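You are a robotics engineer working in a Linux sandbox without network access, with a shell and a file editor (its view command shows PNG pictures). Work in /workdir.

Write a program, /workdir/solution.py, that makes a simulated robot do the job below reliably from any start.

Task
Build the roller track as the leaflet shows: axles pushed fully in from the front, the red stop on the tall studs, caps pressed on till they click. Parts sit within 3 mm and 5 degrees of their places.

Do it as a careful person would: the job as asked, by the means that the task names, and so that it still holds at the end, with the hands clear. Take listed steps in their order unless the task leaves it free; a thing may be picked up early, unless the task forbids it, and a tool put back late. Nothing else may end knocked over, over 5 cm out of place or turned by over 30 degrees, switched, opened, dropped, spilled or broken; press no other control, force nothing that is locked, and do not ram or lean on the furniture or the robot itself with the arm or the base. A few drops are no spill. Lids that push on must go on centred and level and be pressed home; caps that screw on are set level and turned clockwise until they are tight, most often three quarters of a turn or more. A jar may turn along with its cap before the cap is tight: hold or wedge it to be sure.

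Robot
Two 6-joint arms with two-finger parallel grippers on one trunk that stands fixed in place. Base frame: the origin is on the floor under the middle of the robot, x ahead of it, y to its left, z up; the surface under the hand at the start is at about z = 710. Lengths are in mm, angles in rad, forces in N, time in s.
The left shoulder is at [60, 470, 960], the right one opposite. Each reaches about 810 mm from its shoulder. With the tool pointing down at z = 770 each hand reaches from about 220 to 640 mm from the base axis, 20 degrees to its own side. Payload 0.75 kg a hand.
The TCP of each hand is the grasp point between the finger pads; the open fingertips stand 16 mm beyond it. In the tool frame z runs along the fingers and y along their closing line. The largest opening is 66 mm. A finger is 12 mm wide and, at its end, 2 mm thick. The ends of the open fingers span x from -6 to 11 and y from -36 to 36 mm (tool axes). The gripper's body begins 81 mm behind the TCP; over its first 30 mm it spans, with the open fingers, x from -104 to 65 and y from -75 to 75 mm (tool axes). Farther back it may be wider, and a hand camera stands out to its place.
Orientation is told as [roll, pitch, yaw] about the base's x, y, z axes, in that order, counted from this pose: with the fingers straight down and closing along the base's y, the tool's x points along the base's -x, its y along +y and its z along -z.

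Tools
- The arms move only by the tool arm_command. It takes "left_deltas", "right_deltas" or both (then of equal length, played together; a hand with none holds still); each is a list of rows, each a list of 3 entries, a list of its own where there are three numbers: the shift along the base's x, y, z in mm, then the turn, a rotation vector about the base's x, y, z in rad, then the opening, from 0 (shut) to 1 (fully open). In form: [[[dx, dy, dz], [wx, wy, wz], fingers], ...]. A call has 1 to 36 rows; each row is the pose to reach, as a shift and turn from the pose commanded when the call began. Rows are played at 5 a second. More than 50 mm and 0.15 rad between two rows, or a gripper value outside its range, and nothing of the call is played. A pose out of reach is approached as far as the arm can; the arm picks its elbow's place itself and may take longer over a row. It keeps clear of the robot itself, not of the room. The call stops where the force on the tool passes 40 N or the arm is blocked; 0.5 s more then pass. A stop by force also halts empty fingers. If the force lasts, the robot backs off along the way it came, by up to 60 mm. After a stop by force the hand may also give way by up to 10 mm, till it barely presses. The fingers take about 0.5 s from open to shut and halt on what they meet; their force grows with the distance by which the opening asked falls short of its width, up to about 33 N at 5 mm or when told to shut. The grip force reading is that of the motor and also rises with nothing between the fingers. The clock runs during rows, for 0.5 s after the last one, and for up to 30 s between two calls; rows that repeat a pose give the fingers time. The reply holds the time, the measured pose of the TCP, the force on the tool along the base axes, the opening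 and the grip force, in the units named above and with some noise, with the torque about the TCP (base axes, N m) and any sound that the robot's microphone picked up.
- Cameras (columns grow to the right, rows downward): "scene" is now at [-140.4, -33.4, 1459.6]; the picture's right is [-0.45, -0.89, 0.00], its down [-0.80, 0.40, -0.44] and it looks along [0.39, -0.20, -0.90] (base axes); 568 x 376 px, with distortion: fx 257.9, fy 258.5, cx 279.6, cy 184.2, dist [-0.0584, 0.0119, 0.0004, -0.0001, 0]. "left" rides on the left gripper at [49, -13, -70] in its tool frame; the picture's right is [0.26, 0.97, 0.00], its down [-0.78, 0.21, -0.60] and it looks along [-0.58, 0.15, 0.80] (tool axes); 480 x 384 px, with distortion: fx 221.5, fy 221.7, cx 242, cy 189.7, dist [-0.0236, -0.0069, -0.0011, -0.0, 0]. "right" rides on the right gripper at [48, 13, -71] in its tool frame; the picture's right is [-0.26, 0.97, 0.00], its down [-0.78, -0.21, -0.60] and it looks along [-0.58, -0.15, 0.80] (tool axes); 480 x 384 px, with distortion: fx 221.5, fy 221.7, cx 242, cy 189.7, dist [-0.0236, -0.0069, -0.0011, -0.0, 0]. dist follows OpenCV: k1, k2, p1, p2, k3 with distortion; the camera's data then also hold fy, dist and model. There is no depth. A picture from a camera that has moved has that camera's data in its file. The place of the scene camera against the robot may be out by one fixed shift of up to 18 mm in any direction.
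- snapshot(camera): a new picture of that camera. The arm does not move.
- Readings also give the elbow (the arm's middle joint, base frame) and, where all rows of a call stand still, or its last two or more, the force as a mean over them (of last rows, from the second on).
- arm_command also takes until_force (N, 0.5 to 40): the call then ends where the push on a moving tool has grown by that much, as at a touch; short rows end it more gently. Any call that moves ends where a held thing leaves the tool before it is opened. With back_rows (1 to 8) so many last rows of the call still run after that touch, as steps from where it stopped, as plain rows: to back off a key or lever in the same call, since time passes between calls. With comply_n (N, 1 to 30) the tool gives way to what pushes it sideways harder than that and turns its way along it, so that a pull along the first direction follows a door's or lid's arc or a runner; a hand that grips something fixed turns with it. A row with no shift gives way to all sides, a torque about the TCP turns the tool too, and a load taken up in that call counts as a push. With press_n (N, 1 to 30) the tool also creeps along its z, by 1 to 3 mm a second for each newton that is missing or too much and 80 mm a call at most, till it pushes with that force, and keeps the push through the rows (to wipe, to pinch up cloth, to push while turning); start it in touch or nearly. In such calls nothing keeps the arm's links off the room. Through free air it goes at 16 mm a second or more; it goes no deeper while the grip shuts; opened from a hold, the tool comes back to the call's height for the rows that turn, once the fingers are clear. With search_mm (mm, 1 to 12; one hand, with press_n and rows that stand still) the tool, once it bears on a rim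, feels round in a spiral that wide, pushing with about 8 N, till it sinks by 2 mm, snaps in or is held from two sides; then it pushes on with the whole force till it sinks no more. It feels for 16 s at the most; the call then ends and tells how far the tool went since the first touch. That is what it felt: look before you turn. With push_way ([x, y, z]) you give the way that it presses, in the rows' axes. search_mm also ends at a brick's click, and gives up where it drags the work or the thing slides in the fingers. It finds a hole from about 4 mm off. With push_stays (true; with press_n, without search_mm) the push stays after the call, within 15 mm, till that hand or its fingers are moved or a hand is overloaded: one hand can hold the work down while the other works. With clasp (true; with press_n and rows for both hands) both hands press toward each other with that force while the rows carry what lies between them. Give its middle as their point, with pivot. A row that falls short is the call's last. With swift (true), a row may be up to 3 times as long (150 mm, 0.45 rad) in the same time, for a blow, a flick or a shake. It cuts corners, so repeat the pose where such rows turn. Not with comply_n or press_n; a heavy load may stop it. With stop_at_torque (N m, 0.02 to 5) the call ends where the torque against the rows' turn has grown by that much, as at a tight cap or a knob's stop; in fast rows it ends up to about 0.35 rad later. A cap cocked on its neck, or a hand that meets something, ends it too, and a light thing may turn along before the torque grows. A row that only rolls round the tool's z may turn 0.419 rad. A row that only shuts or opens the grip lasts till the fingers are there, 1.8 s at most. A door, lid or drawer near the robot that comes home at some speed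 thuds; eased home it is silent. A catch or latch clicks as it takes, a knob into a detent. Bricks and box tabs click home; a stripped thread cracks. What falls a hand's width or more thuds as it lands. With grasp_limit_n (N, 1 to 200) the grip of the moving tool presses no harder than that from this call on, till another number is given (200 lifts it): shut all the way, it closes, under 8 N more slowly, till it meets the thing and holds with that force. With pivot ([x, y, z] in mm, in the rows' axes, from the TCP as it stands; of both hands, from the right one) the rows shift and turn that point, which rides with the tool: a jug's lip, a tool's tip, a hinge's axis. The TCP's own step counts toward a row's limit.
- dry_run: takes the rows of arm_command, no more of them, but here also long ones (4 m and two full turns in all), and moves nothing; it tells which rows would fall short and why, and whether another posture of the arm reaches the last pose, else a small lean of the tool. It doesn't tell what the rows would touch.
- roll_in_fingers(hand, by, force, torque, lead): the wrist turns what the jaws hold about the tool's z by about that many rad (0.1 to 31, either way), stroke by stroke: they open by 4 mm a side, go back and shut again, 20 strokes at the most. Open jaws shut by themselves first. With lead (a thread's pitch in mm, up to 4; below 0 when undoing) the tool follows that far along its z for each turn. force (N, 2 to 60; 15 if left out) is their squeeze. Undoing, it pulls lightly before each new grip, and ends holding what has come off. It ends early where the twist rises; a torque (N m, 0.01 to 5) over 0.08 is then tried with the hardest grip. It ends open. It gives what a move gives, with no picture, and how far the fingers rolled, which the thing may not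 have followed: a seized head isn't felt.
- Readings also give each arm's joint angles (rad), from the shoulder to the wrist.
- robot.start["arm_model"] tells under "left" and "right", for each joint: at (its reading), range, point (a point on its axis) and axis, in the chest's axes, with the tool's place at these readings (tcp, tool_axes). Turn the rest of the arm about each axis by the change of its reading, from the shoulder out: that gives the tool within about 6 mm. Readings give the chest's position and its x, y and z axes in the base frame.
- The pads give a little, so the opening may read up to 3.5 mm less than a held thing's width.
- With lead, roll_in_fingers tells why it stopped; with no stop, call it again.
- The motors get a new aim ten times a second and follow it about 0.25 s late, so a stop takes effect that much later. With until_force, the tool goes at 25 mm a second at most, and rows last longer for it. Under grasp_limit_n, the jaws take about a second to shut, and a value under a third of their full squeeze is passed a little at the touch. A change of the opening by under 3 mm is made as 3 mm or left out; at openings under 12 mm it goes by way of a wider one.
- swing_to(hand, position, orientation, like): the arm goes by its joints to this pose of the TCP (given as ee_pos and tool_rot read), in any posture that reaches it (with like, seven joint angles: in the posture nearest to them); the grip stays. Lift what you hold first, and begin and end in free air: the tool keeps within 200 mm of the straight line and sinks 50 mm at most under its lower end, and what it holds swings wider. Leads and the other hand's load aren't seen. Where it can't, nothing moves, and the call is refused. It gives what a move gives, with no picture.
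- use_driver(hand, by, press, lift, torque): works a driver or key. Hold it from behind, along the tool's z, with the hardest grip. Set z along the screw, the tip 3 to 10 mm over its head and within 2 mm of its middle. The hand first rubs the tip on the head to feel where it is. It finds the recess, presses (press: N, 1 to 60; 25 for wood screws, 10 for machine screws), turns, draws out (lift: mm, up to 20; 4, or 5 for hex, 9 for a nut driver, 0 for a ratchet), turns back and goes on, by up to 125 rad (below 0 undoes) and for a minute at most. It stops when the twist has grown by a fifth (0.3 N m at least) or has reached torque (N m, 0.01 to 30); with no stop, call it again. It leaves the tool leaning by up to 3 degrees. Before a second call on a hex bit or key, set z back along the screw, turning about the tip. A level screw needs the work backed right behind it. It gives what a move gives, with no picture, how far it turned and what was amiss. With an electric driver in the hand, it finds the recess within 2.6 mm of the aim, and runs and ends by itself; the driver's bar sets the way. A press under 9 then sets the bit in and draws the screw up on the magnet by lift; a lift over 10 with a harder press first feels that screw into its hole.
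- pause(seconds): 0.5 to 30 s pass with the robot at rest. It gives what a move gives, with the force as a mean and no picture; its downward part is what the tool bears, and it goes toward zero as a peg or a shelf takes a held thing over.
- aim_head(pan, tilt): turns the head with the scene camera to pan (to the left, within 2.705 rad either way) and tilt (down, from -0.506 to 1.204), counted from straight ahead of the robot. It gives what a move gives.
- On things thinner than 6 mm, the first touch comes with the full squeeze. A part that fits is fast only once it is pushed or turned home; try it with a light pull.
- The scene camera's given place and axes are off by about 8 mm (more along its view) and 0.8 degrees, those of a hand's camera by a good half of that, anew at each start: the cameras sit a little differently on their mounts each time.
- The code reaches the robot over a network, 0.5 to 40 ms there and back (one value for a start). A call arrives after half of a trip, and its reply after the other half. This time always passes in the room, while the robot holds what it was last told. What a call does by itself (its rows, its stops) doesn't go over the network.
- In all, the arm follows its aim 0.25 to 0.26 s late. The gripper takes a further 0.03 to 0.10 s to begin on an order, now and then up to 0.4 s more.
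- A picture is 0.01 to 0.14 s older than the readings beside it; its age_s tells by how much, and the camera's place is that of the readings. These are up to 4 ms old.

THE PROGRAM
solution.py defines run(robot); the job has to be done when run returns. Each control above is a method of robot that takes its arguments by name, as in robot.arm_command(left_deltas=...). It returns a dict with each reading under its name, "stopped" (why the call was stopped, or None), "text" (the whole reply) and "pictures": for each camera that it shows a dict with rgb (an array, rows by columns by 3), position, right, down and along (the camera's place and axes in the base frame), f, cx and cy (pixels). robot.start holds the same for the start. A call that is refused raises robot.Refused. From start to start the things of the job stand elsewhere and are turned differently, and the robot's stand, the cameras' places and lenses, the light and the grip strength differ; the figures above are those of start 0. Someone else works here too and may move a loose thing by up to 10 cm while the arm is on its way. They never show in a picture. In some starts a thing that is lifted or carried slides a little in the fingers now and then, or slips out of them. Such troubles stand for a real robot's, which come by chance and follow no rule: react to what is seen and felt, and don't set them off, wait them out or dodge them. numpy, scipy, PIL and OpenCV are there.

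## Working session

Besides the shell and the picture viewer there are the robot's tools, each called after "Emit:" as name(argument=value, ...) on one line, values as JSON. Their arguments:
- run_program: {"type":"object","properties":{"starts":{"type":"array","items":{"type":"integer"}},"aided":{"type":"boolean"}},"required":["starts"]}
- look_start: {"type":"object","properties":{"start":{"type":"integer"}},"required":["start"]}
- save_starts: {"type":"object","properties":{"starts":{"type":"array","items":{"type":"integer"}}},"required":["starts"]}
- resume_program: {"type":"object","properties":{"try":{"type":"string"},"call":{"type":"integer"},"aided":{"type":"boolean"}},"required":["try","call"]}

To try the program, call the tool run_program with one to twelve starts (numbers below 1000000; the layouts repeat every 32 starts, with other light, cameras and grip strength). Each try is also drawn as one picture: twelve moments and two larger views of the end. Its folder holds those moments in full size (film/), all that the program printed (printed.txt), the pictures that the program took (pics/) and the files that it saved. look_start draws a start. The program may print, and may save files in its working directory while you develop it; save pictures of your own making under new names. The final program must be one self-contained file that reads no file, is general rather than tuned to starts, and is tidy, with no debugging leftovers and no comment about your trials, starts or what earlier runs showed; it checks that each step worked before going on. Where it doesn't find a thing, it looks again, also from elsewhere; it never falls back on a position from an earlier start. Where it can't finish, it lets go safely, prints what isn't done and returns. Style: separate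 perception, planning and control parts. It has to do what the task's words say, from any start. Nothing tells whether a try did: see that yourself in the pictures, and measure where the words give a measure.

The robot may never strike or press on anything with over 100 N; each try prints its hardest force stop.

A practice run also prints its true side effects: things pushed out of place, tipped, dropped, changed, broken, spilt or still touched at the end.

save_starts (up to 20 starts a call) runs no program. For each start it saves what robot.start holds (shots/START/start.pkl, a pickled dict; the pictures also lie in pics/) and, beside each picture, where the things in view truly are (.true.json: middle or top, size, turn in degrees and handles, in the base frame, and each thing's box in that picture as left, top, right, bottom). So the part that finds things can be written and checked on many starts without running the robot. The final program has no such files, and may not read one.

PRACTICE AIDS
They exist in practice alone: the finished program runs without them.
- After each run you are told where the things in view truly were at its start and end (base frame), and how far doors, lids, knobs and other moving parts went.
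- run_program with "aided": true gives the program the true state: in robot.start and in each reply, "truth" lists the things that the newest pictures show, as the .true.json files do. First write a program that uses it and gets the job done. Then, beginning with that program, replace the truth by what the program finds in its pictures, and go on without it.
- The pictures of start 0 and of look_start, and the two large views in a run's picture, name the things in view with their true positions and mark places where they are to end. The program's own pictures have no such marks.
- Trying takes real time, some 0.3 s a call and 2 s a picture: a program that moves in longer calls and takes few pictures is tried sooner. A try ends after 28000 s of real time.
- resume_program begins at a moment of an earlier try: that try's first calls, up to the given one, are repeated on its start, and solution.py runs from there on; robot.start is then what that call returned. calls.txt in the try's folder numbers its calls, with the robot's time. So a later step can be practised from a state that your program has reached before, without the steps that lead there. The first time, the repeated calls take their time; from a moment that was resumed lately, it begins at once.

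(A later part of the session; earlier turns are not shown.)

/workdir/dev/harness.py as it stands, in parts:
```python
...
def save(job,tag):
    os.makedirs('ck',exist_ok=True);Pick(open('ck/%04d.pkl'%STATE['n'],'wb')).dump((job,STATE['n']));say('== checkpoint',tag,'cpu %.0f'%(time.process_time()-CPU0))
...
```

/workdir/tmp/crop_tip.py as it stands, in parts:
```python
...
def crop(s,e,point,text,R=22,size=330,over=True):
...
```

Emit:
run_program(starts=[480,481,482,483,490,494,497,499,501,505,508,518], aided=false)

```text
start 480: the program ran to its end; ended at 1308 s after 1056 calls; force stops 0; side effects: none; picture: runs/060_start480/film.png
truly, at the start (base frame, mm): blue side rail middle [308.0, -255.0, 743.0], turned -90.0 degrees; blue side rail middle [356.0, -255.0, 743.0], turned -90.0 degrees; orange roller middle [339.0, 61.0, 737.0], turned -90.0 degrees; headed axle middle [354.0, -470.0, 734.0], turned -90.0 degrees; orange roller middle [339.0, 3.0, 737.0], turned -90.0 degrees; headed axle middle [354.0, -520.0, 734.0], turned -90.0 degrees; orange roller middle [338.0, -55.0, 737.0], turned -90.0 degrees; headed axle middle [354.0, -570.0, 734.0], turned -90.0 degrees; orange roller middle [451.0, 61.0, 737.0], turned -90.0 degrees; headed axle middle [506.0, -470.0, 734.0], turned -90.0 degrees; orange roller middle [451.0, 3.0, 737.0], turned -90.0 degrees; headed axle middle [506.0, -520.0, 734.0], turned -90.0 degrees; orange roller middle [450.0, -55.0, 737.0], turned -90.0 degrees; headed axle middle [506.0, -570.0, 734.0], turned -90.0 degrees; red end stop middle [571.0, -255.0, 733.0], turned -90.0 degrees; yellow stud cap middle [549.0, 65.0, 730.0], turned -90.0 degrees
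truly, at the end (base frame, mm): blue side rail middle [421.0, -255.0, 755.0], turned -90.0 degrees; blue side rail middle [517.0, -255.0, 755.0], turned -90.0 degrees; orange roller middle [470.0, -276.0, 763.0], turned -90.0 degrees; headed axle middle [464.0, -150.0, 764.0], turned -90.0 degrees; orange roller middle [470.0, -360.0, 763.0], turned -90.0 degrees; headed axle middle [464.0, -192.0, 764.0], turned -90.0 degrees; orange roller middle [470.0, -318.0, 763.0], turned -90.0 degrees; headed axle middle [464.0, -276.0, 764.0], turned -90.0 degrees; orange roller middle [470.0, -150.0, 763.0], turned -90.0 degrees; headed axle middle [464.0, -360.0, 764.0], turned -90.0 degrees; orange roller middle [470.0, -192.0, 763.0], turned -90.0 degrees; headed axle middle [464.0, -234.0, 764.0], turned -90.0 degrees; orange roller middle [470.0, -234.0, 763.0], turned -90.0 degrees; headed axle middle [464.0, -318.0, 764.0], turned -90.0 degrees; red end stop middle [469.0, -399.0, 787.0], turned 180.0 degrees; yellow stud cap middle [517.0, -112.0, 785.0], turned -127.0 degrees
The roller track is built.

start 481: the program ran to its end; ended at 1427 s after 1121 calls; force stops 0; side effects: none; picture: runs/060_start481/film.png
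truly, at the start (base frame, mm): blue side rail middle [258.0, -105.0, 743.0], turned -90.0 degrees; blue side rail middle [306.0, -105.0, 743.0], turned -90.0 degrees; orange roller middle [289.0, 211.0, 737.0], turned -90.0 degrees; headed axle middle [304.0, -320.0, 734.0], turned -90.0 degrees; orange roller middle [289.0, 153.0, 737.0], turned -90.0 degrees; headed axle middle [304.0, -370.0, 734.0], turned -90.0 degrees; orange roller middle [289.0, 95.0, 737.0], turned -90.0 degrees; headed axle middle [304.0, -420.0, 734.0], turned -90.0 degrees; orange roller middle [401.0, 211.0, 737.0], turned -90.0 degrees; headed axle middle [456.0, -320.0, 734.0], turned -90.0 degrees; orange roller middle [401.0, 153.0, 737.0], turned -90.0 degrees; headed axle middle [456.0, -370.0, 734.0], turned -90.0 degrees; orange roller middle [401.0, 95.0, 737.0], turned -90.0 degrees; headed axle middle [456.0, -420.0, 734.0], turned -90.0 degrees; red end stop middle [521.0, -105.0, 733.0], turned -90.0 degrees; yellow stud cap middle [499.0, 215.0, 730.0], turned -90.0 degrees
truly, at the end (base frame, mm): blue side rail middle [371.0, -105.0, 755.0], turned -90.0 degrees; blue side rail middle [467.0, -105.0, 755.0], turned -90.0 degrees; orange roller middle [420.0, -41.0, 763.0], turned -90.0 degrees; headed axle middle [414.0, -83.0, 764.0], turned -90.0 degrees; orange roller middle [420.0, -83.0, 763.0], turned -90.0 degrees; headed axle middle [414.0, 1.0, 764.0], turned -90.0 degrees; orange roller middle [420.0, -210.0, 763.0], turned -91.0 degrees; headed axle middle [414.0, -126.0, 764.0], turned -90.0 degrees; orange roller middle [420.0, -168.0, 763.0], turned -90.0 degrees; headed axle middle [414.0, -210.0, 764.0], turned -91.0 degrees; orange roller middle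 [420.0, -126.0, 763.0], turned -90.0 degrees; headed axle middle [414.0, -41.0, 764.0], turned -90.0 degrees; orange roller middle [420.0, 1.0, 763.0], turned -90.0 degrees; headed axle middle [414.0, -168.0, 764.0], turned -90.0 degrees; red end stop middle [418.0, -248.0, 787.0], turned 0.0 degrees; yellow stud cap middle [466.0, -248.0, 807.0], turned -175.0 degrees
The roller track is built.

start 482: the program ran to its end; ended at 1389 s after 1105 calls; force stops 0; side effects: none; picture: runs/060_start482/film.png
truly, at the start (base frame, mm): blue side rail middle [258.0, -255.0, 743.0], turned -90.0 degrees; blue side rail middle [306.0, -255.0, 743.0], turned -90.0 degrees; orange roller middle [289.0, 61.0, 737.0], turned -90.0 degrees; headed axle middle [304.0, -470.0, 734.0], turned -90.0 degrees; orange roller middle [289.0, 3.0, 737.0], turned -90.0 degrees; headed axle middle [304.0, -520.0, 734.0], turned -90.0 degrees; orange roller middle [288.0, -55.0, 737.0], turned -90.0 degrees; headed axle middle [304.0, -570.0, 734.0], turned -90.0 degrees; orange roller middle [401.0, 61.0, 737.0], turned -90.0 degrees; headed axle middle [456.0, -470.0, 734.0], turned -90.0 degrees; orange roller middle [401.0, 3.0, 737.0], turned -90.0 degrees; headed axle middle [456.0, -520.0, 734.0], turned -90.0 degrees; orange roller middle [400.0, -55.0, 737.0], turned -90.0 degrees; headed axle middle [456.0, -570.0, 734.0], turned -90.0 degrees; red end stop middle [521.0, -255.0, 733.0], turned -90.0 degrees; yellow stud cap middle [492.0, 81.0, 730.0], turned 31.0 degrees
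truly, at the end (base frame, mm): blue side rail middle [371.0, -255.0, 755.0], turned -90.0 degrees; blue side rail middle [467.0, -255.0, 755.0], turned -90.0 degrees; orange roller middle [420.0, -234.0, 763.0], turned -90.0 degrees; headed axle middle [415.0, -234.0, 764.0], turned -90.0 degrees; orange roller middle [420.0, -318.0, 763.0], turned -90.0 degrees; headed axle middle [415.0, -192.0, 764.0], turned -90.0 degrees; orange roller middle [420.0, -361.0, 763.0], turned -90.0 degrees; headed axle middle [415.0, -276.0, 764.0], turned -90.0 degrees; orange roller middle [420.0, -151.0, 763.0], turned -90.0 degrees; headed axle middle [415.0, -151.0, 764.0], turned -90.0 degrees; orange roller middle [420.0, -192.0, 763.0], turned -90.0 degrees; headed axle middle [415.0, -361.0, 764.0], turned -90.0 degrees; orange roller middle [420.0, -276.0, 763.0], turned -90.0 degrees; headed axle middle [415.0, -318.0, 764.0], turned -90.0 degrees; red end stop middle [418.0, -398.0, 787.0], turned 0.0 degrees; yellow stud cap middle [371.0, -112.0, 785.0], turned -28.0 degrees
The roller track is built.

start 483: the program ran to its end; ended at 1735 s after 1316 calls; force stops 0; side effects: none; picture: runs/060_start483/film.png
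truly, at the start (base frame, mm): blue side rail middle [359.0, -205.0, 743.0], turned -90.0 degrees; blue side rail middle [407.0, -205.0, 743.0], turned -90.0 degrees; orange roller middle [389.0, 111.0, 737.0], turned -90.0 degrees; headed axle middle [404.0, -419.0, 734.0], turned -90.0 degrees; orange roller middle [389.0, 53.0, 737.0], turned -90.0 degrees; headed axle middle [404.0, -469.0, 734.0], turned -90.0 degrees; orange roller middle [389.0, -5.0, 737.0], turned -90.0 degrees; headed axle middle [404.0, -519.0, 734.0], turned -90.0 degrees; orange roller middle [501.0, 111.0, 737.0], turned -90.0 degrees; headed axle middle [556.0, -419.0, 734.0], turned -90.0 degrees; orange roller middle [501.0, 53.0, 737.0], turned -90.0 degrees; headed axle middle [556.0, -469.0, 734.0], turned -90.0 degrees; orange roller middle [501.0, -5.0, 737.0], turned -90.0 degrees; headed axle middle [556.0, -519.0, 734.0], turned -90.0 degrees; red end stop middle [622.0, -205.0, 733.0], turned -90.0 degrees; yellow stud cap middle [599.0, 115.0, 730.0], turned -90.0 degrees
truly, at the end (base frame, mm): blue side rail middle [471.0, -206.0, 755.0], turned -90.0 degrees; blue side rail middle [567.0, -206.0, 755.0], turned -90.0 degrees; orange roller middle [520.0, -227.0, 763.0], turned -90.0 degrees; headed axle middle [515.0, -100.0, 764.0], turned -90.0 degrees; orange roller middle [520.0, -269.0, 763.0], turned -90.0 degrees; orange roller middle [520.0, -311.0, 763.0], turned -90.0 degrees; headed axle middle [515.0, -311.0, 764.0], turned -90.0 degrees; orange roller middle [520.0, -184.0, 763.0], turned -90.0 degrees; headed axle middle [515.0, -142.0, 764.0], turned -90.0 degrees; orange roller middle [520.0, -142.0, 763.0], turned -90.0 degrees; headed axle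 middle [515.0, -185.0, 764.0], turned -90.0 degrees; orange roller middle [520.0, -100.0, 763.0], turned -90.0 degrees; headed axle middle [515.0, -227.0, 764.0], turned -90.0 degrees; red end stop middle [518.0, -348.0, 787.0], turned -180.0 degrees; yellow stud cap middle [471.0, -348.0, 807.0], turned -136.0 degrees; yellow stud cap middle [567.0, -62.0, 785.0], turned -159.0 degrees
truly, parts that move: packing carton front flap turns from -90 (shut) to 60 (open) degrees: 6 at the start, 6 to 6 on the way, 6 at the end
The roller track is built.

start 490: the program ran to its end; ended at 1533 s after 1265 calls; force stops 0; side effects: none; picture: runs/060_start490/film.png
truly, at the start (base frame, mm): blue side rail middle [308.0, -55.0, 743.0], turned -90.0 degrees; blue side rail middle [356.0, -55.0, 743.0], turned -90.0 degrees; orange roller middle [339.0, 261.0, 737.0], turned -90.0 degrees; headed axle middle [354.0, -270.0, 734.0], turned -90.0 degrees; orange roller middle [339.0, 203.0, 737.0], turned -90.0 degrees; headed axle middle [354.0, -320.0, 734.0], turned -90.0 degrees; orange roller middle [339.0, 145.0, 737.0], turned -90.0 degrees; headed axle middle [354.0, -370.0, 734.0], turned -90.0 degrees; orange roller middle [451.0, 261.0, 737.0], turned -90.0 degrees; headed axle middle [506.0, -270.0, 734.0], turned -90.0 degrees; orange roller middle [451.0, 203.0, 737.0], turned -90.0 degrees; headed axle middle [506.0, -320.0, 734.0], turned -90.0 degrees; orange roller middle [451.0, 145.0, 737.0], turned -90.0 degrees; headed axle middle [506.0, -370.0, 734.0], turned -90.0 degrees; red end stop middle [571.0, -55.0, 733.0], turned -90.0 degrees; yellow stud cap middle [549.0, 265.0, 730.0], turned -90.0 degrees
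truly, at the end (base frame, mm): blue side rail middle [421.0, -54.0, 755.0], turned -90.0 degrees; blue side rail middle [517.0, -55.0, 755.0], turned -90.0 degrees; orange roller middle [470.0, 8.0, 763.0], turned -90.0 degrees; headed axle middle [465.0, 8.0, 764.0], turned -90.0 degrees; orange roller middle [470.0, -33.0, 763.0], turned -90.0 degrees; headed axle middle [465.0, -33.0, 764.0], turned -90.0 degrees; orange roller middle [470.0, -159.0, 763.0], turned -90.0 degrees; headed axle middle [465.0, 50.0, 764.0], turned -90.0 degrees; orange roller middle [470.0, -117.0, 763.0], turned -90.0 degrees; headed axle middle [465.0, -75.0, 764.0], turned -90.0 degrees; orange roller middle [470.0, -75.0, 763.0], turned -90.0 degrees; headed axle middle [464.0, -117.0, 764.0], turned -90.0 degrees; orange roller middle [470.0, 50.0, 763.0], turned -90.0 degrees; headed axle middle [464.0, -159.0, 764.0], turned -90.0 degrees; red end stop middle [468.0, -198.0, 787.0], turned -180.0 degrees; yellow stud cap middle [421.0, -198.0, 807.0], turned -158.0 degrees
The roller track is built.

start 494: the program ran to its end; ended at 1478 s after 1101 calls; force stops 0; side effects: none; picture: runs/060_start494/film.png
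truly, at the start (base frame, mm): blue side rail middle [258.0, -205.0, 743.0], turned -90.0 degrees; blue side rail middle [318.0, -229.0, 743.0], turned 94.0 degrees; orange roller middle [289.0, 111.0, 737.0], turned -90.0 degrees; headed axle middle [304.0, -420.0, 734.0], turned -90.0 degrees; orange roller middle [289.0, 53.0, 737.0], turned -90.0 degrees; headed axle middle [304.0, -470.0, 734.0], turned -90.0 degrees; orange roller middle [288.0, -5.0, 737.0], turned -90.0 degrees; headed axle middle [304.0, -520.0, 734.0], turned -90.0 degrees; orange roller middle [401.0, 111.0, 737.0], turned -90.0 degrees; headed axle middle [456.0, -420.0, 734.0], turned -90.0 degrees; orange roller middle [401.0, 53.0, 737.0], turned -90.0 degrees; headed axle middle [456.0, -470.0, 734.0], turned -90.0 degrees; orange roller middle [400.0, -5.0, 737.0], turned -90.0 degrees; headed axle middle [456.0, -520.0, 734.0], turned -90.0 degrees; red end stop middle [521.0, -205.0, 733.0], turned -90.0 degrees; yellow stud cap middle [499.0, 115.0, 730.0], turned -90.0 degrees
truly, at the end (base frame, mm): blue side rail middle [371.0, -204.0, 755.0], turned -90.0 degrees; blue side rail middle [467.0, -205.0, 755.0], turned 90.0 degrees; orange roller middle [420.0, -183.0, 763.0], turned -90.0 degrees; headed axle middle [414.0, -268.0, 764.0], turned -90.0 degrees; orange roller middle [420.0, -268.0, 763.0], turned -91.0 degrees; headed axle middle [415.0, -99.0, 764.0], turned -90.0 degrees; orange roller middle [420.0, -310.0, 763.0], turned -90.0 degrees; headed axle middle [415.0, -141.0, 764.0], turned -90.0 degrees; orange roller middle [420.0, -99.0, 763.0], turned -90.0 degrees; headed axle middle [414.0, -183.0, 764.0], turned -90.0 degrees; orange roller middle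 [420.0, -141.0, 763.0], turned -90.0 degrees; headed axle middle [414.0, -226.0, 764.0], turned -90.0 degrees; orange roller middle [420.0, -226.0, 763.0], turned -90.0 degrees; headed axle middle [414.0, -310.0, 764.0], turned -90.0 degrees; red end stop middle [418.0, -347.0, 787.0], turned 180.0 degrees; yellow stud cap middle [467.0, -62.0, 785.0], turned -129.0 degrees
The roller track is built.

start 497: the program ran to its end; ended at 1412 s after 1093 calls; force stops 0; side effects: none; picture: runs/060_start497/film.png
truly, at the start (base frame, mm): blue side rail middle [258.0, -155.0, 743.0], turned -90.0 degrees; blue side rail middle [306.0, -155.0, 743.0], turned -90.0 degrees; orange roller middle [289.0, 161.0, 737.0], turned -90.0 degrees; headed axle middle [304.0, -370.0, 734.0], turned -90.0 degrees; orange roller middle [289.0, 103.0, 737.0], turned -90.0 degrees; headed axle middle [304.0, -420.0, 734.0], turned -90.0 degrees; orange roller middle [289.0, 45.0, 737.0], turned -90.0 degrees; headed axle middle [304.0, -470.0, 734.0], turned -90.0 degrees; orange roller middle [401.0, 161.0, 737.0], turned -90.0 degrees; headed axle middle [456.0, -370.0, 734.0], turned -90.0 degrees; orange roller middle [401.0, 103.0, 737.0], turned -90.0 degrees; headed axle middle [456.0, -420.0, 734.0], turned -90.0 degrees; orange roller middle [401.0, 45.0, 737.0], turned -90.0 degrees; headed axle middle [456.0, -470.0, 734.0], turned -90.0 degrees; red end stop middle [521.0, -155.0, 733.0], turned -90.0 degrees; yellow stud cap middle [483.0, 154.0, 730.0], turned 116.0 degrees
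truly, at the end (base frame, mm): blue side rail middle [371.0, -155.0, 755.0], turned -90.0 degrees; blue side rail middle [467.0, -155.0, 755.0], turned -90.0 degrees; orange roller middle [420.0, -49.0, 763.0], turned -90.0 degrees; headed axle middle [415.0, -134.0, 764.0], turned -90.0 degrees; orange roller middle [420.0, -217.0, 763.0], turned -90.0 degrees; headed axle middle [415.0, -91.0, 764.0], turned -90.0 degrees; orange roller middle [420.0, -259.0, 763.0], turned -90.0 degrees; headed axle middle [415.0, -176.0, 764.0], turned -90.0 degrees; orange roller middle [420.0, -91.0, 763.0], turned -90.0 degrees; headed axle middle [415.0, -49.0, 764.0], turned -90.0 degrees; orange roller middle [420.0, -134.0, 763.0], turned -90.0 degrees; headed axle middle [415.0, -259.0, 764.0], turned -90.0 degrees; orange roller middle [420.0, -176.0, 763.0], turned -90.0 degrees; headed axle middle [415.0, -217.0, 764.0], turned -90.0 degrees; red end stop middle [419.0, -299.0, 787.0], turned -180.0 degrees; yellow stud cap middle [466.0, -298.0, 807.0], turned 31.0 degrees
The roller track is built.

start 499: the program ran to its end; ended at 1720 s after 1366 calls; force stops 0; side effects: none; picture: runs/060_start499/film.png
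truly, at the start (base frame, mm): blue side rail middle [359.0, -105.0, 743.0], turned -90.0 degrees; blue side rail middle [317.0, -22.0, 743.0], turned 91.0 degrees; orange roller middle [389.0, 211.0, 737.0], turned -90.0 degrees; headed axle middle [404.0, -319.0, 734.0], turned -90.0 degrees; orange roller middle [389.0, 153.0, 737.0], turned -90.0 degrees; headed axle middle [404.0, -369.0, 734.0], turned -90.0 degrees; orange roller middle [389.0, 95.0, 737.0], turned -90.0 degrees; headed axle middle [404.0, -419.0, 734.0], turned -90.0 degrees; orange roller middle [501.0, 211.0, 737.0], turned -90.0 degrees; headed axle middle [556.0, -319.0, 734.0], turned -90.0 degrees; orange roller middle [501.0, 153.0, 737.0], turned -90.0 degrees; headed axle middle [556.0, -369.0, 734.0], turned -90.0 degrees; orange roller middle [501.0, 95.0, 737.0], turned -90.0 degrees; headed axle middle [556.0, -419.0, 734.0], turned -90.0 degrees; red end stop middle [622.0, -105.0, 733.0], turned -90.0 degrees; yellow stud cap middle [581.0, 230.0, 730.0], turned 175.0 degrees
truly, at the end (base frame, mm): blue side rail middle [466.0, -108.0, 755.0], turned -89.0 degrees; blue side rail middle [562.0, -106.0, 755.0], turned 91.0 degrees; orange roller middle [516.0, -170.0, 763.0], turned -89.0 degrees; headed axle middle [508.0, -2.0, 764.0], turned -89.0 degrees; orange roller middle [514.0, -44.0, 763.0], turned -89.0 degrees; headed axle middle [509.0, -86.0, 764.0], turned -89.0 degrees; orange roller middle [517.0, -212.0, 763.0], turned -89.0 degrees; headed axle middle [509.0, -44.0, 764.0], turned -89.0 degrees; orange roller middle [516.0, -128.0, 763.0], turned -89.0 degrees; headed axle middle [510.0, -128.0, 764.0], turned -89.0 degrees; orange roller middle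 [515.0, -86.0, 763.0], turned -89.0 degrees; headed axle middle [512.0, -212.0, 764.0], turned -89.0 degrees; orange roller middle [513.0, -2.0, 763.0], turned -89.0 degrees; headed axle middle [511.0, -170.0, 764.0], turned -89.0 degrees; red end stop middle [516.0, -251.0, 787.0], turned -179.0 degrees; yellow stud cap middle [565.0, -250.0, 807.0], turned 108.0 degrees
The roller track is built.

start 501: the program ran to its end; ended at 1608 s after 1271 calls; force stops 0; side effects: none; picture: runs/060_start501/film.png
truly, at the start (base frame, mm): blue side rail middle [358.0, -155.0, 743.0], turned -90.0 degrees; blue side rail middle [320.0, 58.0, 743.0], turned -92.0 degrees; orange roller middle [389.0, 161.0, 737.0], turned -90.0 degrees; headed axle middle [404.0, -370.0, 734.0], turned -90.0 degrees; orange roller middle [389.0, 103.0, 737.0], turned -90.0 degrees; headed axle middle [404.0, -420.0, 734.0], turned -90.0 degrees; orange roller middle [389.0, 45.0, 737.0], turned -90.0 degrees; headed axle middle [404.0, -470.0, 734.0], turned -90.0 degrees; orange roller middle [501.0, 161.0, 737.0], turned -90.0 degrees; headed axle middle [556.0, -370.0, 734.0], turned -90.0 degrees; orange roller middle [501.0, 103.0, 737.0], turned -90.0 degrees; headed axle middle [556.0, -420.0, 734.0], turned -90.0 degrees; orange roller middle [501.0, 45.0, 737.0], turned -90.0 degrees; headed axle middle [556.0, -470.0, 734.0], turned -90.0 degrees; red end stop middle [621.0, -155.0, 733.0], turned -90.0 degrees; yellow stud cap middle [599.0, 165.0, 730.0], turned -90.0 degrees
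truly, at the end (base frame, mm): blue side rail middle [567.0, -154.0, 755.0], turned -90.0 degrees; blue side rail middle [471.0, -154.0, 755.0], turned -90.0 degrees; orange roller middle [520.0, -217.0, 763.0], turned -90.0 degrees; headed axle middle [515.0, -49.0, 764.0], turned -90.0 degrees; orange roller middle [520.0, -133.0, 763.0], turned -90.0 degrees; headed axle middle [515.0, -175.0, 764.0], turned -90.0 degrees; orange roller middle [520.0, -259.0, 763.0], turned -90.0 degrees; headed axle middle [515.0, -259.0, 764.0], turned -90.0 degrees; orange roller middle [520.0, -175.0, 763.0], turned -90.0 degrees; headed axle middle [515.0, -91.0, 764.0], turned -90.0 degrees; orange roller middle [520.0, -91.0, 763.0], turned -90.0 degrees; headed axle middle [515.0, -133.0, 764.0], turned -90.0 degrees; orange roller middle [520.0, -49.0, 763.0], turned -90.0 degrees; headed axle middle [515.0, -217.0, 764.0], turned -90.0 degrees; red end stop middle [519.0, -297.0, 787.0], turned 180.0 degrees; yellow stud cap middle [567.0, -298.0, 807.0], turned -170.0 degrees
The roller track is built.

start 505: the program ran to its end; ended at 1398 s after 1129 calls; force stops 0; side effects: none; picture: runs/060_start505/film.png
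truly, at the start (base frame, mm): blue side rail middle [308.0, -205.0, 743.0], turned -90.0 degrees; blue side rail middle [356.0, -205.0, 743.0], turned -90.0 degrees; orange roller middle [339.0, 111.0, 737.0], turned -90.0 degrees; headed axle middle [354.0, -420.0, 734.0], turned -90.0 degrees; orange roller middle [339.0, 53.0, 737.0], turned -90.0 degrees; headed axle middle [354.0, -470.0, 734.0], turned -90.0 degrees; orange roller middle [338.0, -5.0, 737.0], turned -90.0 degrees; headed axle middle [354.0, -520.0, 734.0], turned -90.0 degrees; orange roller middle [451.0, 111.0, 737.0], turned -90.0 degrees; headed axle middle [506.0, -420.0, 734.0], turned -90.0 degrees; orange roller middle [451.0, 53.0, 737.0], turned -90.0 degrees; headed axle middle [506.0, -470.0, 734.0], turned -90.0 degrees; orange roller middle [450.0, -5.0, 737.0], turned -90.0 degrees; headed axle middle [506.0, -520.0, 734.0], turned -90.0 degrees; red end stop middle [571.0, -205.0, 733.0], turned -90.0 degrees; yellow stud cap middle [549.0, 115.0, 730.0], turned -90.0 degrees
truly, at the end (base frame, mm): blue side rail middle [421.0, -205.0, 755.0], turned -90.0 degrees; blue side rail middle [517.0, -205.0, 755.0], turned -90.0 degrees; orange roller middle [470.0, -226.0, 763.0], turned -90.0 degrees; headed axle middle [464.0, -100.0, 764.0], turned -90.0 degrees; orange roller middle [470.0, -268.0, 763.0], turned -90.0 degrees; headed axle middle [464.0, -184.0, 764.0], turned -90.0 degrees; orange roller middle [470.0, -310.0, 763.0], turned -90.0 degrees; headed axle middle [464.0, -141.0, 764.0], turned -90.0 degrees; orange roller middle [470.0, -100.0, 763.0], turned -90.0 degrees; headed axle middle [464.0, -268.0, 764.0], turned -90.0 degrees; orange roller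 middle [470.0, -184.0, 763.0], turned -90.0 degrees; headed axle middle [464.0, -310.0, 764.0], turned -90.0 degrees; orange roller middle [470.0, -141.0, 763.0], turned -90.0 degrees; headed axle middle [464.0, -226.0, 764.0], turned -90.0 degrees; red end stop middle [469.0, -349.0, 787.0], turned 180.0 degrees; yellow stud cap middle [517.0, -348.0, 807.0], turned -151.0 degrees
The roller track is built.

start 508: the program ran to its end; ended at 1875 s after 1365 calls; force stops 0; side effects: none; picture: runs/060_start508/film.png
truly, at the start (base frame, mm): blue side rail middle [309.0, -155.0, 743.0], turned -90.0 degrees; blue side rail middle [357.0, -155.0, 743.0], turned -90.0 degrees; orange roller middle [339.0, 161.0, 737.0], turned -90.0 degrees; headed axle middle [354.0, -369.0, 734.0], turned -90.0 degrees; orange roller middle [339.0, 103.0, 737.0], turned -90.0 degrees; headed axle middle [354.0, -419.0, 734.0], turned -90.0 degrees; orange roller middle [339.0, 45.0, 737.0], turned -90.0 degrees; headed axle middle [354.0, -469.0, 734.0], turned -90.0 degrees; orange roller middle [451.0, 161.0, 737.0], turned -90.0 degrees; headed axle middle [506.0, -369.0, 734.0], turned -90.0 degrees; orange roller middle [451.0, 103.0, 737.0], turned -90.0 degrees; headed axle middle [506.0, -419.0, 734.0], turned -90.0 degrees; orange roller middle [451.0, 45.0, 737.0], turned -90.0 degrees; headed axle middle [506.0, -469.0, 734.0], turned -90.0 degrees; red end stop middle [572.0, -155.0, 733.0], turned -90.0 degrees; yellow stud cap middle [549.0, 165.0, 730.0], turned -90.0 degrees
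truly, at the end (base frame, mm): blue side rail middle [517.0, -155.0, 755.0], turned -90.0 degrees; blue side rail middle [421.0, -154.0, 755.0], turned -90.0 degrees; orange roller middle [470.0, -176.0, 763.0], turned -90.0 degrees; headed axle middle [465.0, -134.0, 764.0], turned -90.0 degrees; orange roller middle [470.0, -218.0, 763.0], turned -91.0 degrees; headed axle middle [465.0, -91.0, 764.0], turned -90.0 degrees; orange roller middle [470.0, -259.0, 763.0], turned -90.0 degrees; orange roller middle [470.0, -134.0, 763.0], turned -90.0 degrees; headed axle middle [465.0, -176.0, 764.0], turned -90.0 degrees; orange roller middle [470.0, -91.0, 763.0], turned -90.0 degrees; headed axle middle [465.0, -259.0, 764.0], turned -90.0 degrees; orange roller middle [470.0, -50.0, 763.0], turned -90.0 degrees; headed axle middle [465.0, -218.0, 764.0], turned -90.0 degrees; red end stop middle [468.0, -298.0, 787.0], turned -180.0 degrees; yellow stud cap middle [517.0, -298.0, 807.0], turned -180.0 degrees; yellow stud cap middle [421.0, -298.0, 807.0], turned 144.0 degrees
truly, parts that move: packing carton front flap turns from -90 (shut) to 60 (open) degrees: 6 at the start, 6 to 6 on the way, 6 at the end
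The roller track is built.

start 518: the program ran to its end; ended at 1444 s after 1211 calls; force stops 0; side effects: none; picture: runs/060_start518/film.png
truly, at the start (base frame, mm): blue side rail middle [284.0, -132.0, 743.0], turned 89.0 degrees; blue side rail middle [357.0, -105.0, 743.0], turned -90.0 degrees; orange roller middle [339.0, 211.0, 737.0], turned -90.0 degrees; headed axle middle [354.0, -319.0, 734.0], turned -90.0 degrees; orange roller middle [339.0, 153.0, 737.0], turned -90.0 degrees; headed axle middle [354.0, -369.0, 734.0], turned -90.0 degrees; orange roller middle [339.0, 95.0, 737.0], turned -90.0 degrees; headed axle middle [354.0, -419.0, 734.0], turned -90.0 degrees; orange roller middle [451.0, 211.0, 737.0], turned -90.0 degrees; headed axle middle [506.0, -319.0, 734.0], turned -90.0 degrees; orange roller middle [451.0, 153.0, 737.0], turned -90.0 degrees; headed axle middle [506.0, -369.0, 734.0], turned -90.0 degrees; orange roller middle [451.0, 95.0, 737.0], turned -90.0 degrees; headed axle middle [506.0, -419.0, 734.0], turned -90.0 degrees; red end stop middle [572.0, -105.0, 733.0], turned -90.0 degrees; yellow stud cap middle [549.0, 215.0, 730.0], turned -90.0 degrees
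truly, at the end (base frame, mm): blue side rail middle [421.0, -104.0, 755.0], turned 90.0 degrees; blue side rail middle [517.0, -105.0, 755.0], turned -90.0 degrees; orange roller middle [470.0, -125.0, 763.0], turned -90.0 degrees; headed axle middle [465.0, -84.0, 764.0], turned -90.0 degrees; orange roller middle [470.0, -41.0, 763.0], turned -90.0 degrees; headed axle middle [465.0, 1.0, 764.0], turned -90.0 degrees; orange roller middle [470.0, -210.0, 763.0], turned -90.0 degrees; headed axle middle [465.0, -41.0, 764.0], turned -90.0 degrees; orange roller middle [470.0, -167.0, 763.0], turned -90.0 degrees; headed axle middle [465.0, -125.0, 764.0], turned -90.0 degrees; orange roller middle [470.0, -84.0, 763.0], turned -90.0 degrees; headed axle middle [464.0, -167.0, 764.0], turned -90.0 degrees; orange roller middle [470.0, 1.0, 763.0], turned -90.0 degrees; headed axle middle [464.0, -210.0, 764.0], turned -90.0 degrees; red end stop middle [468.0, -248.0, 787.0], turned -180.0 degrees; yellow stud cap middle [517.0, -248.0, 807.0], turned -157.0 degrees
The roller track is built.
```

```bash
cd /workdir; cat tmp/sum.sh; bash tmp/sum.sh 060 | cut -c1-220 | head -70; ls runs/060_start499 runs/060_start499/film; head -c 600 runs/060_start499/calls.txt
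```

```text
#!/bin/bash
for r in runs/$1_*; do echo "$r: snaps $(grep -c 'heard.*snap' $r/log.txt) thuds $(grep -c 'heard.*thud' $r/log.txt) blocked $(grep BLOCKED $r/log.txt | awk '{print $4 $5}' | sort | uniq -c | awk '{printf "%s:%s ",$2,$1}') final $(grep ' final ' $r/log.txt | awk '{printf "%s ",$4}')"; grep -E "DROPPED|TROUBLE|STOPPED|FAILED|hand over" $r/log.txt | cut -c1-110 | head -${2:-14}; done
runs/060_start480: snaps  thuds  blocked  final 
runs/060_start481: snaps  thuds  blocked  final 
runs/060_start482: snaps  thuds  blocked  final 
runs/060_start483: snaps  thuds  blocked  final 
runs/060_start490: snaps  thuds  blocked  final 
runs/060_start494: snaps  thuds  blocked  final 
runs/060_start497: snaps  thuds  blocked  final 
runs/060_start499: snaps  thuds  blocked  final 
runs/060_start501: snaps  thuds  blocked  final 
runs/060_start505: snaps  thuds  blocked  final 
runs/060_start508: snaps  thuds  blocked  final 
runs/060_start518: snaps  thuds  blocked  final 
runs/060_start499:
calls.txt
film
film.png
pics
printed.txt
solution.py

runs/060_start499/film:
00_0s.png
01_41s.png
02_100s.png
03_169s.png
04_268s.png
05_377s.png
06_606s.png
07_837s.png
08_1044s.png
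09_1225s.png
10_1508s.png
11_1720s.png
1 1.5 s swing_to
2 1.5 s snapshot
3 3.1 s swing_to
4 3.1 s snapshot
5 3.2 s snapshot
6 13.0 s arm_command
7 13.0 s snapshot
8 18.9 s arm_command
9 18.9 s snapshot
10 21.5 s arm_command
11 21.5 s snapshot
12 25.8 s arm_command
13 28.6 s arm_command
14 28.6 s snapshot
15 34.9 s arm_command
16 35.0 s snapshot
17 37.5 s arm_command
18 37.6 s snapshot
19 41.1 s arm_command
20 43.0 s arm_command
21 48.2 s arm_command
22 48.2 s snapshot
23 49.3 s arm_command
24 49.3 s snapshot
25 50.7 s arm_command
26 51.9 s arm_command
27 51.9 s snapshot
28 52.9 s arm_command
29 52.9 s snapshot
30 53.9 s arm_commandgrep: runs/060_start480/log.txt: No such file or directory
grep: runs/060_start480/log.txt: No such file or directory
grep: runs/060_start480/log.txt: No such file or directory
grep: runs/060_start480/log.txt: No such file or directory
grep: runs/060_start480/log.txt: No such file or directory
grep: runs/060_start481/log.txt: No such file or directory
grep: runs/060_start481/log.txt: No such file or directory
grep: runs/060_start481/log.txt: No such file or directory
grep: runs/060_start481/log.txt: No such file or directory
grep: runs/060_start481/log.txt: No such file or directory
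grep: runs/060_start482/log.txt: No such file or directory
grep: runs/060_start482/log.txt: No such file or directory
grep: runs/060_start482/log.txt: No such file or directory
grep: runs/060_start482/log.txt: No such file or directory
grep: runs/060_start482/log.txt: No such file or directory
grep: runs/060_start483/log.txt: No such file or directory
grep: runs/060_start483/log.txt: No such file or directory
grep: runs/060_start483/log.txt: No such file or directory
grep: runs/060_start483/log.txt: No such file or directory
grep: runs/060_start483/log.txt: No such file or directory
grep: runs/060_start490/log.txt: No such file or directory
grep: runs/060_start490/log.txt: No such file or directory
grep: runs/060_start490/log.txt: No such file or directory
grep: runs/060_start490/log.txt: No such file or directory
grep: runs/060_start490/log.txt: No such file or directory
grep: runs/060_start494/log.txt: No such file or directory
grep: runs/060_start494/log.txt: No such file or directory
grep: runs/060_start494/log.txt: No such file or directory
grep: runs/060_start494/log.txt: No such file or directory
grep: runs/060_start494/log.txt: No such file or directory
grep: runs/060_start497/log.txt: No such file or directory
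grep: runs/060_start497/log.txt: No such file or directory
grep: runs/060_start497/log.txt: No such file or directory
grep: runs/060_start497/log.txt: No such file or directory
grep: runs/060_start497/log.txt: No such file or directory
grep: runs/060_start499/log.txt: No such file or directory
grep: runs/060_start499/log.txt: No such file or directory
grep: runs/060_start499/log.txt: No such file or directory
grep: runs/060_start499/log.txt: No such file or directory
grep: runs/060_start499/log.txt: No such file or directory
grep: runs/060_start501/log.txt: No such file or directory
grep: runs/060_start501/log.txt: No such file or directory
grep: runs/060_start501/log.txt: No such file or directory
grep: runs/060_start501/log.txt: No such file or directory
grep: runs/060_start501/log.txt: No such file or directory
grep: runs/060_start505/log.txt: No such file or directory
grep: runs/060_start505/log.txt: No such file or directory
grep: runs/060_start505/log.txt: No such file or directory
grep: runs/060_start505/log.txt: No such file or directory
grep: runs/060_start505/log.txt: No such file or directory
grep: runs/060_start508/log.txt: No such file or directory
grep: runs/060_start508/log.txt: No such file or directory
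grep: runs/060_start508/log.txt: No such file or directory
grep: runs/060_start508/log.txt: No such file or directory
grep: runs/060_start508/log.txt: No such file or directory
grep: runs/060_start518/log.txt: No such file or directory
grep: runs/060_start518/log.txt: No such file or directory
grep: runs/060_start518/log.txt: No such file or directory
grep: runs/060_start518/log.txt: No such file or directory
grep: runs/060_start518/log.txt: No such file or directory
```

View /workdir/runs/060_start499/film.png

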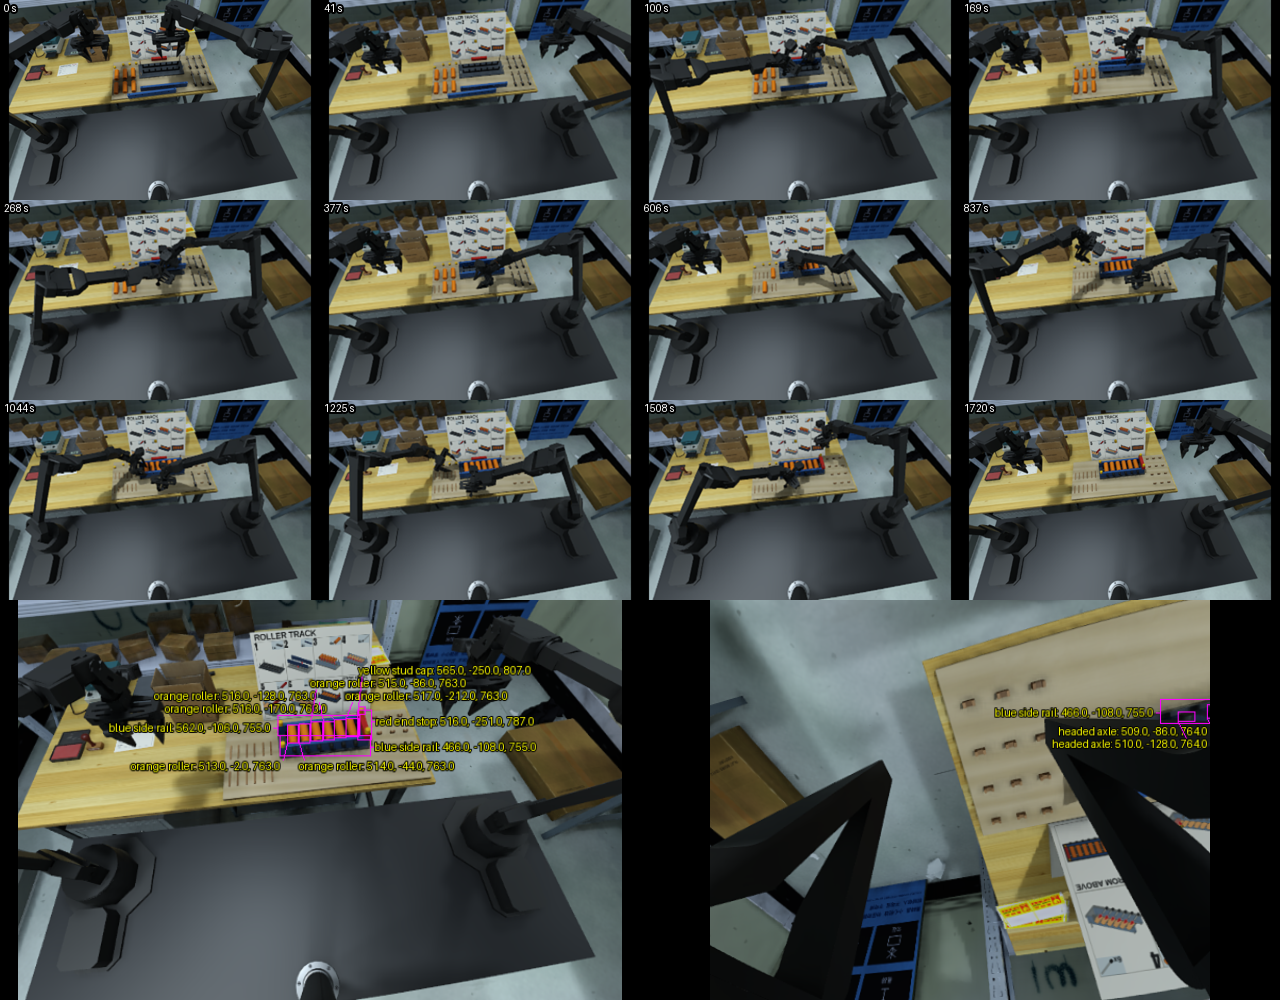

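```bash
cd /workdir && ls runs/060_start499/pics | wc -l; ls runs/060_start499/pics | tail -14; tail -12 runs/060_start499/calls.txt; python3 -c "
from PIL import Image
im=Image.open('runs/060_start499/film/11_1720s.png'); print(im.size)"; grep -n "def verify\|def inspect\|def audit\|def review\|def finish\|def check" solution.py; sed -n '/^def run/,$p' solution.py
```

```text
1438
988_right.json
988_right.png
990_left.json
990_left.png
991_right.json
991_right.png
993_left.json
993_left.png
994_right.json
994_right.png
996_left.json
996_left.png
997_right.json
997_right.png
1355 1698.5 s arm_command
1356 1699.7 s arm_command
1357 1700.9 s arm_command
1358 1702.2 s arm_command
1359 1706.0 s arm_command
1360 1706.1 s snapshot
1361 1710.6 s arm_command
1362 1712.8 s arm_command
1363 1712.8 s snapshot
1364 1715.0 s arm_command
1365 1715.9 s arm_command
1366 1720.4 s arm_command
(640, 400)
1143:    def check_saddles(self, pictures):
1201:    def review(self, hand):
1245:    def audit(self):
2107:    def verify(self, part):
2536:    def inspect(self):
def run(robot):
    job = Job(robot)
    undone = job.build()
    if reason := job.persist(job.retire):
        undone.append(f"clearing the hands ({reason})")
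    print("Not done: " + "; ".join(undone) if undone else "The roller track is built.")
```

```bash
cd /workdir && cat > tmp/endviews.py <<'E'
import sys, glob, os, json, re
import numpy as np
from PIL import Image, ImageDraw
runs=sorted(glob.glob(f'runs/{sys.argv[1]}_*'))
tiles=[]
for r in runs:
    fs=glob.glob(r+'/pics/*_scene.png')
    f=sorted(glob.glob(r+'/film/*.png'))[-1]
    im=np.asarray(Image.open(f).convert('RGB')).astype(int)
    # orange blob
    R,G,B=im[...,0],im[...,1],im[...,2]
    m=(B>R+15)&(B>G+10)&(B>45)
    import cv2
    o=((R>1.5*G)&(G>1.5*B+5)&(R>110)).astype(np.uint8)
    k=cv2.blur(o.astype(np.float32),(61,21))*cv2.blur(m.astype(np.float32),(61,41))
    y,x=np.unravel_index(k.argmax(),k.shape)
    t=Image.open(f).convert('RGB').crop((x-70,y-42,x+70,y+42)).resize((420,252),Image.LANCZOS)
    ImageDraw.Draw(t).text((4,4),r.split('start')[-1],fill=(255,255,0))
    tiles.append(t)
W=Image.new('RGB',(420*3,252*((len(tiles)+2)//3)))
for i,t in enumerate(tiles): W.paste(t,(420*(i%3),252*(i//3)))
W.save('tmp/endviews.png')
E
python3 tmp/endviews.py 060; sed -n 2525,2602p solution.py
```

```text
        part = self.place(CAP, seat)
        if self.clicks == before:
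            arm, tool = self.poise(seat.push(part, 8.5 * Z))
            arm.move(shifted(tool, Z), 4, False)
            arm.bear(tool, -Z, 35)
            arm.move(shifted(arm.hand.local, 22 * Z), 8, False)
            part.local, part.cov = seat.home, spread(1, 1)
        if self.clicks == before:
            self.verify(part)
            raise Trouble("the cap did not click")

    def inspect(self):
        """Looks the track over from the front, and pushes home any axle that stands out."""
        for part in self.scene.built(AXLE):
            part.cov = part.cov + spread((1.5, 0.2, 0.2), 0.1)
        for y in SLOTS[1::3]:
            self.view((-55, y, AXLE_HEIGHT), (170, 210, 260))
        for y in SLOTS:
            seat = axle_seat(self.scene, y)
            if min(seat.lag(part) for part in self.scene.built(AXLE)) + seat.short > 2:
                self.axle(y)

    def retire(self):
        """Lets go of whatever is held, and takes both arms to their rests."""
        if self.carrier:
            (self.put_down if self.scene.setbacks < 3 else self.let_down)(self.carrier)
        for arm in self.arms:
            self.back_off(arm)
        for arm in self.arms:
            self.travel(arm, self.rest_posture(arm))

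    def regroup(self):
        """Gets the empty hands clear after a trouble; after some troubles they start afresh from their rests."""
        for arm in self.arms:
            for _ in range(2):
                with suppress(Stopped):
                    self.back_off(arm)
                    break
        for arm in self.arms:
            if self.scene.setbacks in (2, 5) and self.scene.load(arm.hand) is None:
                self.try_travel(arm, self.rest_posture(arm))

    def persist(self, step, *arguments):
        """Does a step; after a trouble, takes it up again. Gives the reason if it fails."""
        for self.scene.setbacks in range(ATTEMPTS):
            try:
                if self.scene.setbacks:
                    self.regroup()
                step(*arguments)
                return None
            except (Trouble, self.robot.Refused, np.linalg.LinAlgError) as trouble:
                reason = str(trouble)
        return reason

    def stages(self):
        """Each stage as (its name, the kind of part that it adds, its step, the arguments of each of its turns)."""
        return [("finding the parts", None, self.survey, [()]),
                ("bringing the caps within reach", None, self.bring_forward, [()]),
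                ("the rails", RAIL, self.rail, [(STUD_X,), (-STUD_X,)]),
                ("the rollers", ROLLER, self.roller, [(y,) for y in SLOTS]),
                ("the axles", AXLE, self.axle, [(y,) for y in SLOTS]),
                ("the stop", STOP, self.stop, [()]),
                ("the caps", CAP, self.cap, [(x, y) for y in (-STUD_Y, STUD_Y) for x in (STUD_X, -STUD_X)]),
                ("the last check", None, self.inspect, [()])]

    def build(self):
        """Goes through the stages for as long as each part gets to its seat; gives what isn't done."""
        undone, stages = [], self.stages()
        for number, (name, kind, step, turns) in enumerate(stages):
            for count, arguments in enumerate(turns):
                if reason := self.persist(step, *arguments):
                    undone.append(f"{name} ({reason})")
                    if number == 0 or kind and len(self.scene.built(kind)) <= count:
                        return undone + [stage[0] for stage in stages[number + 1:]]
        return undone


def run(robot):
```

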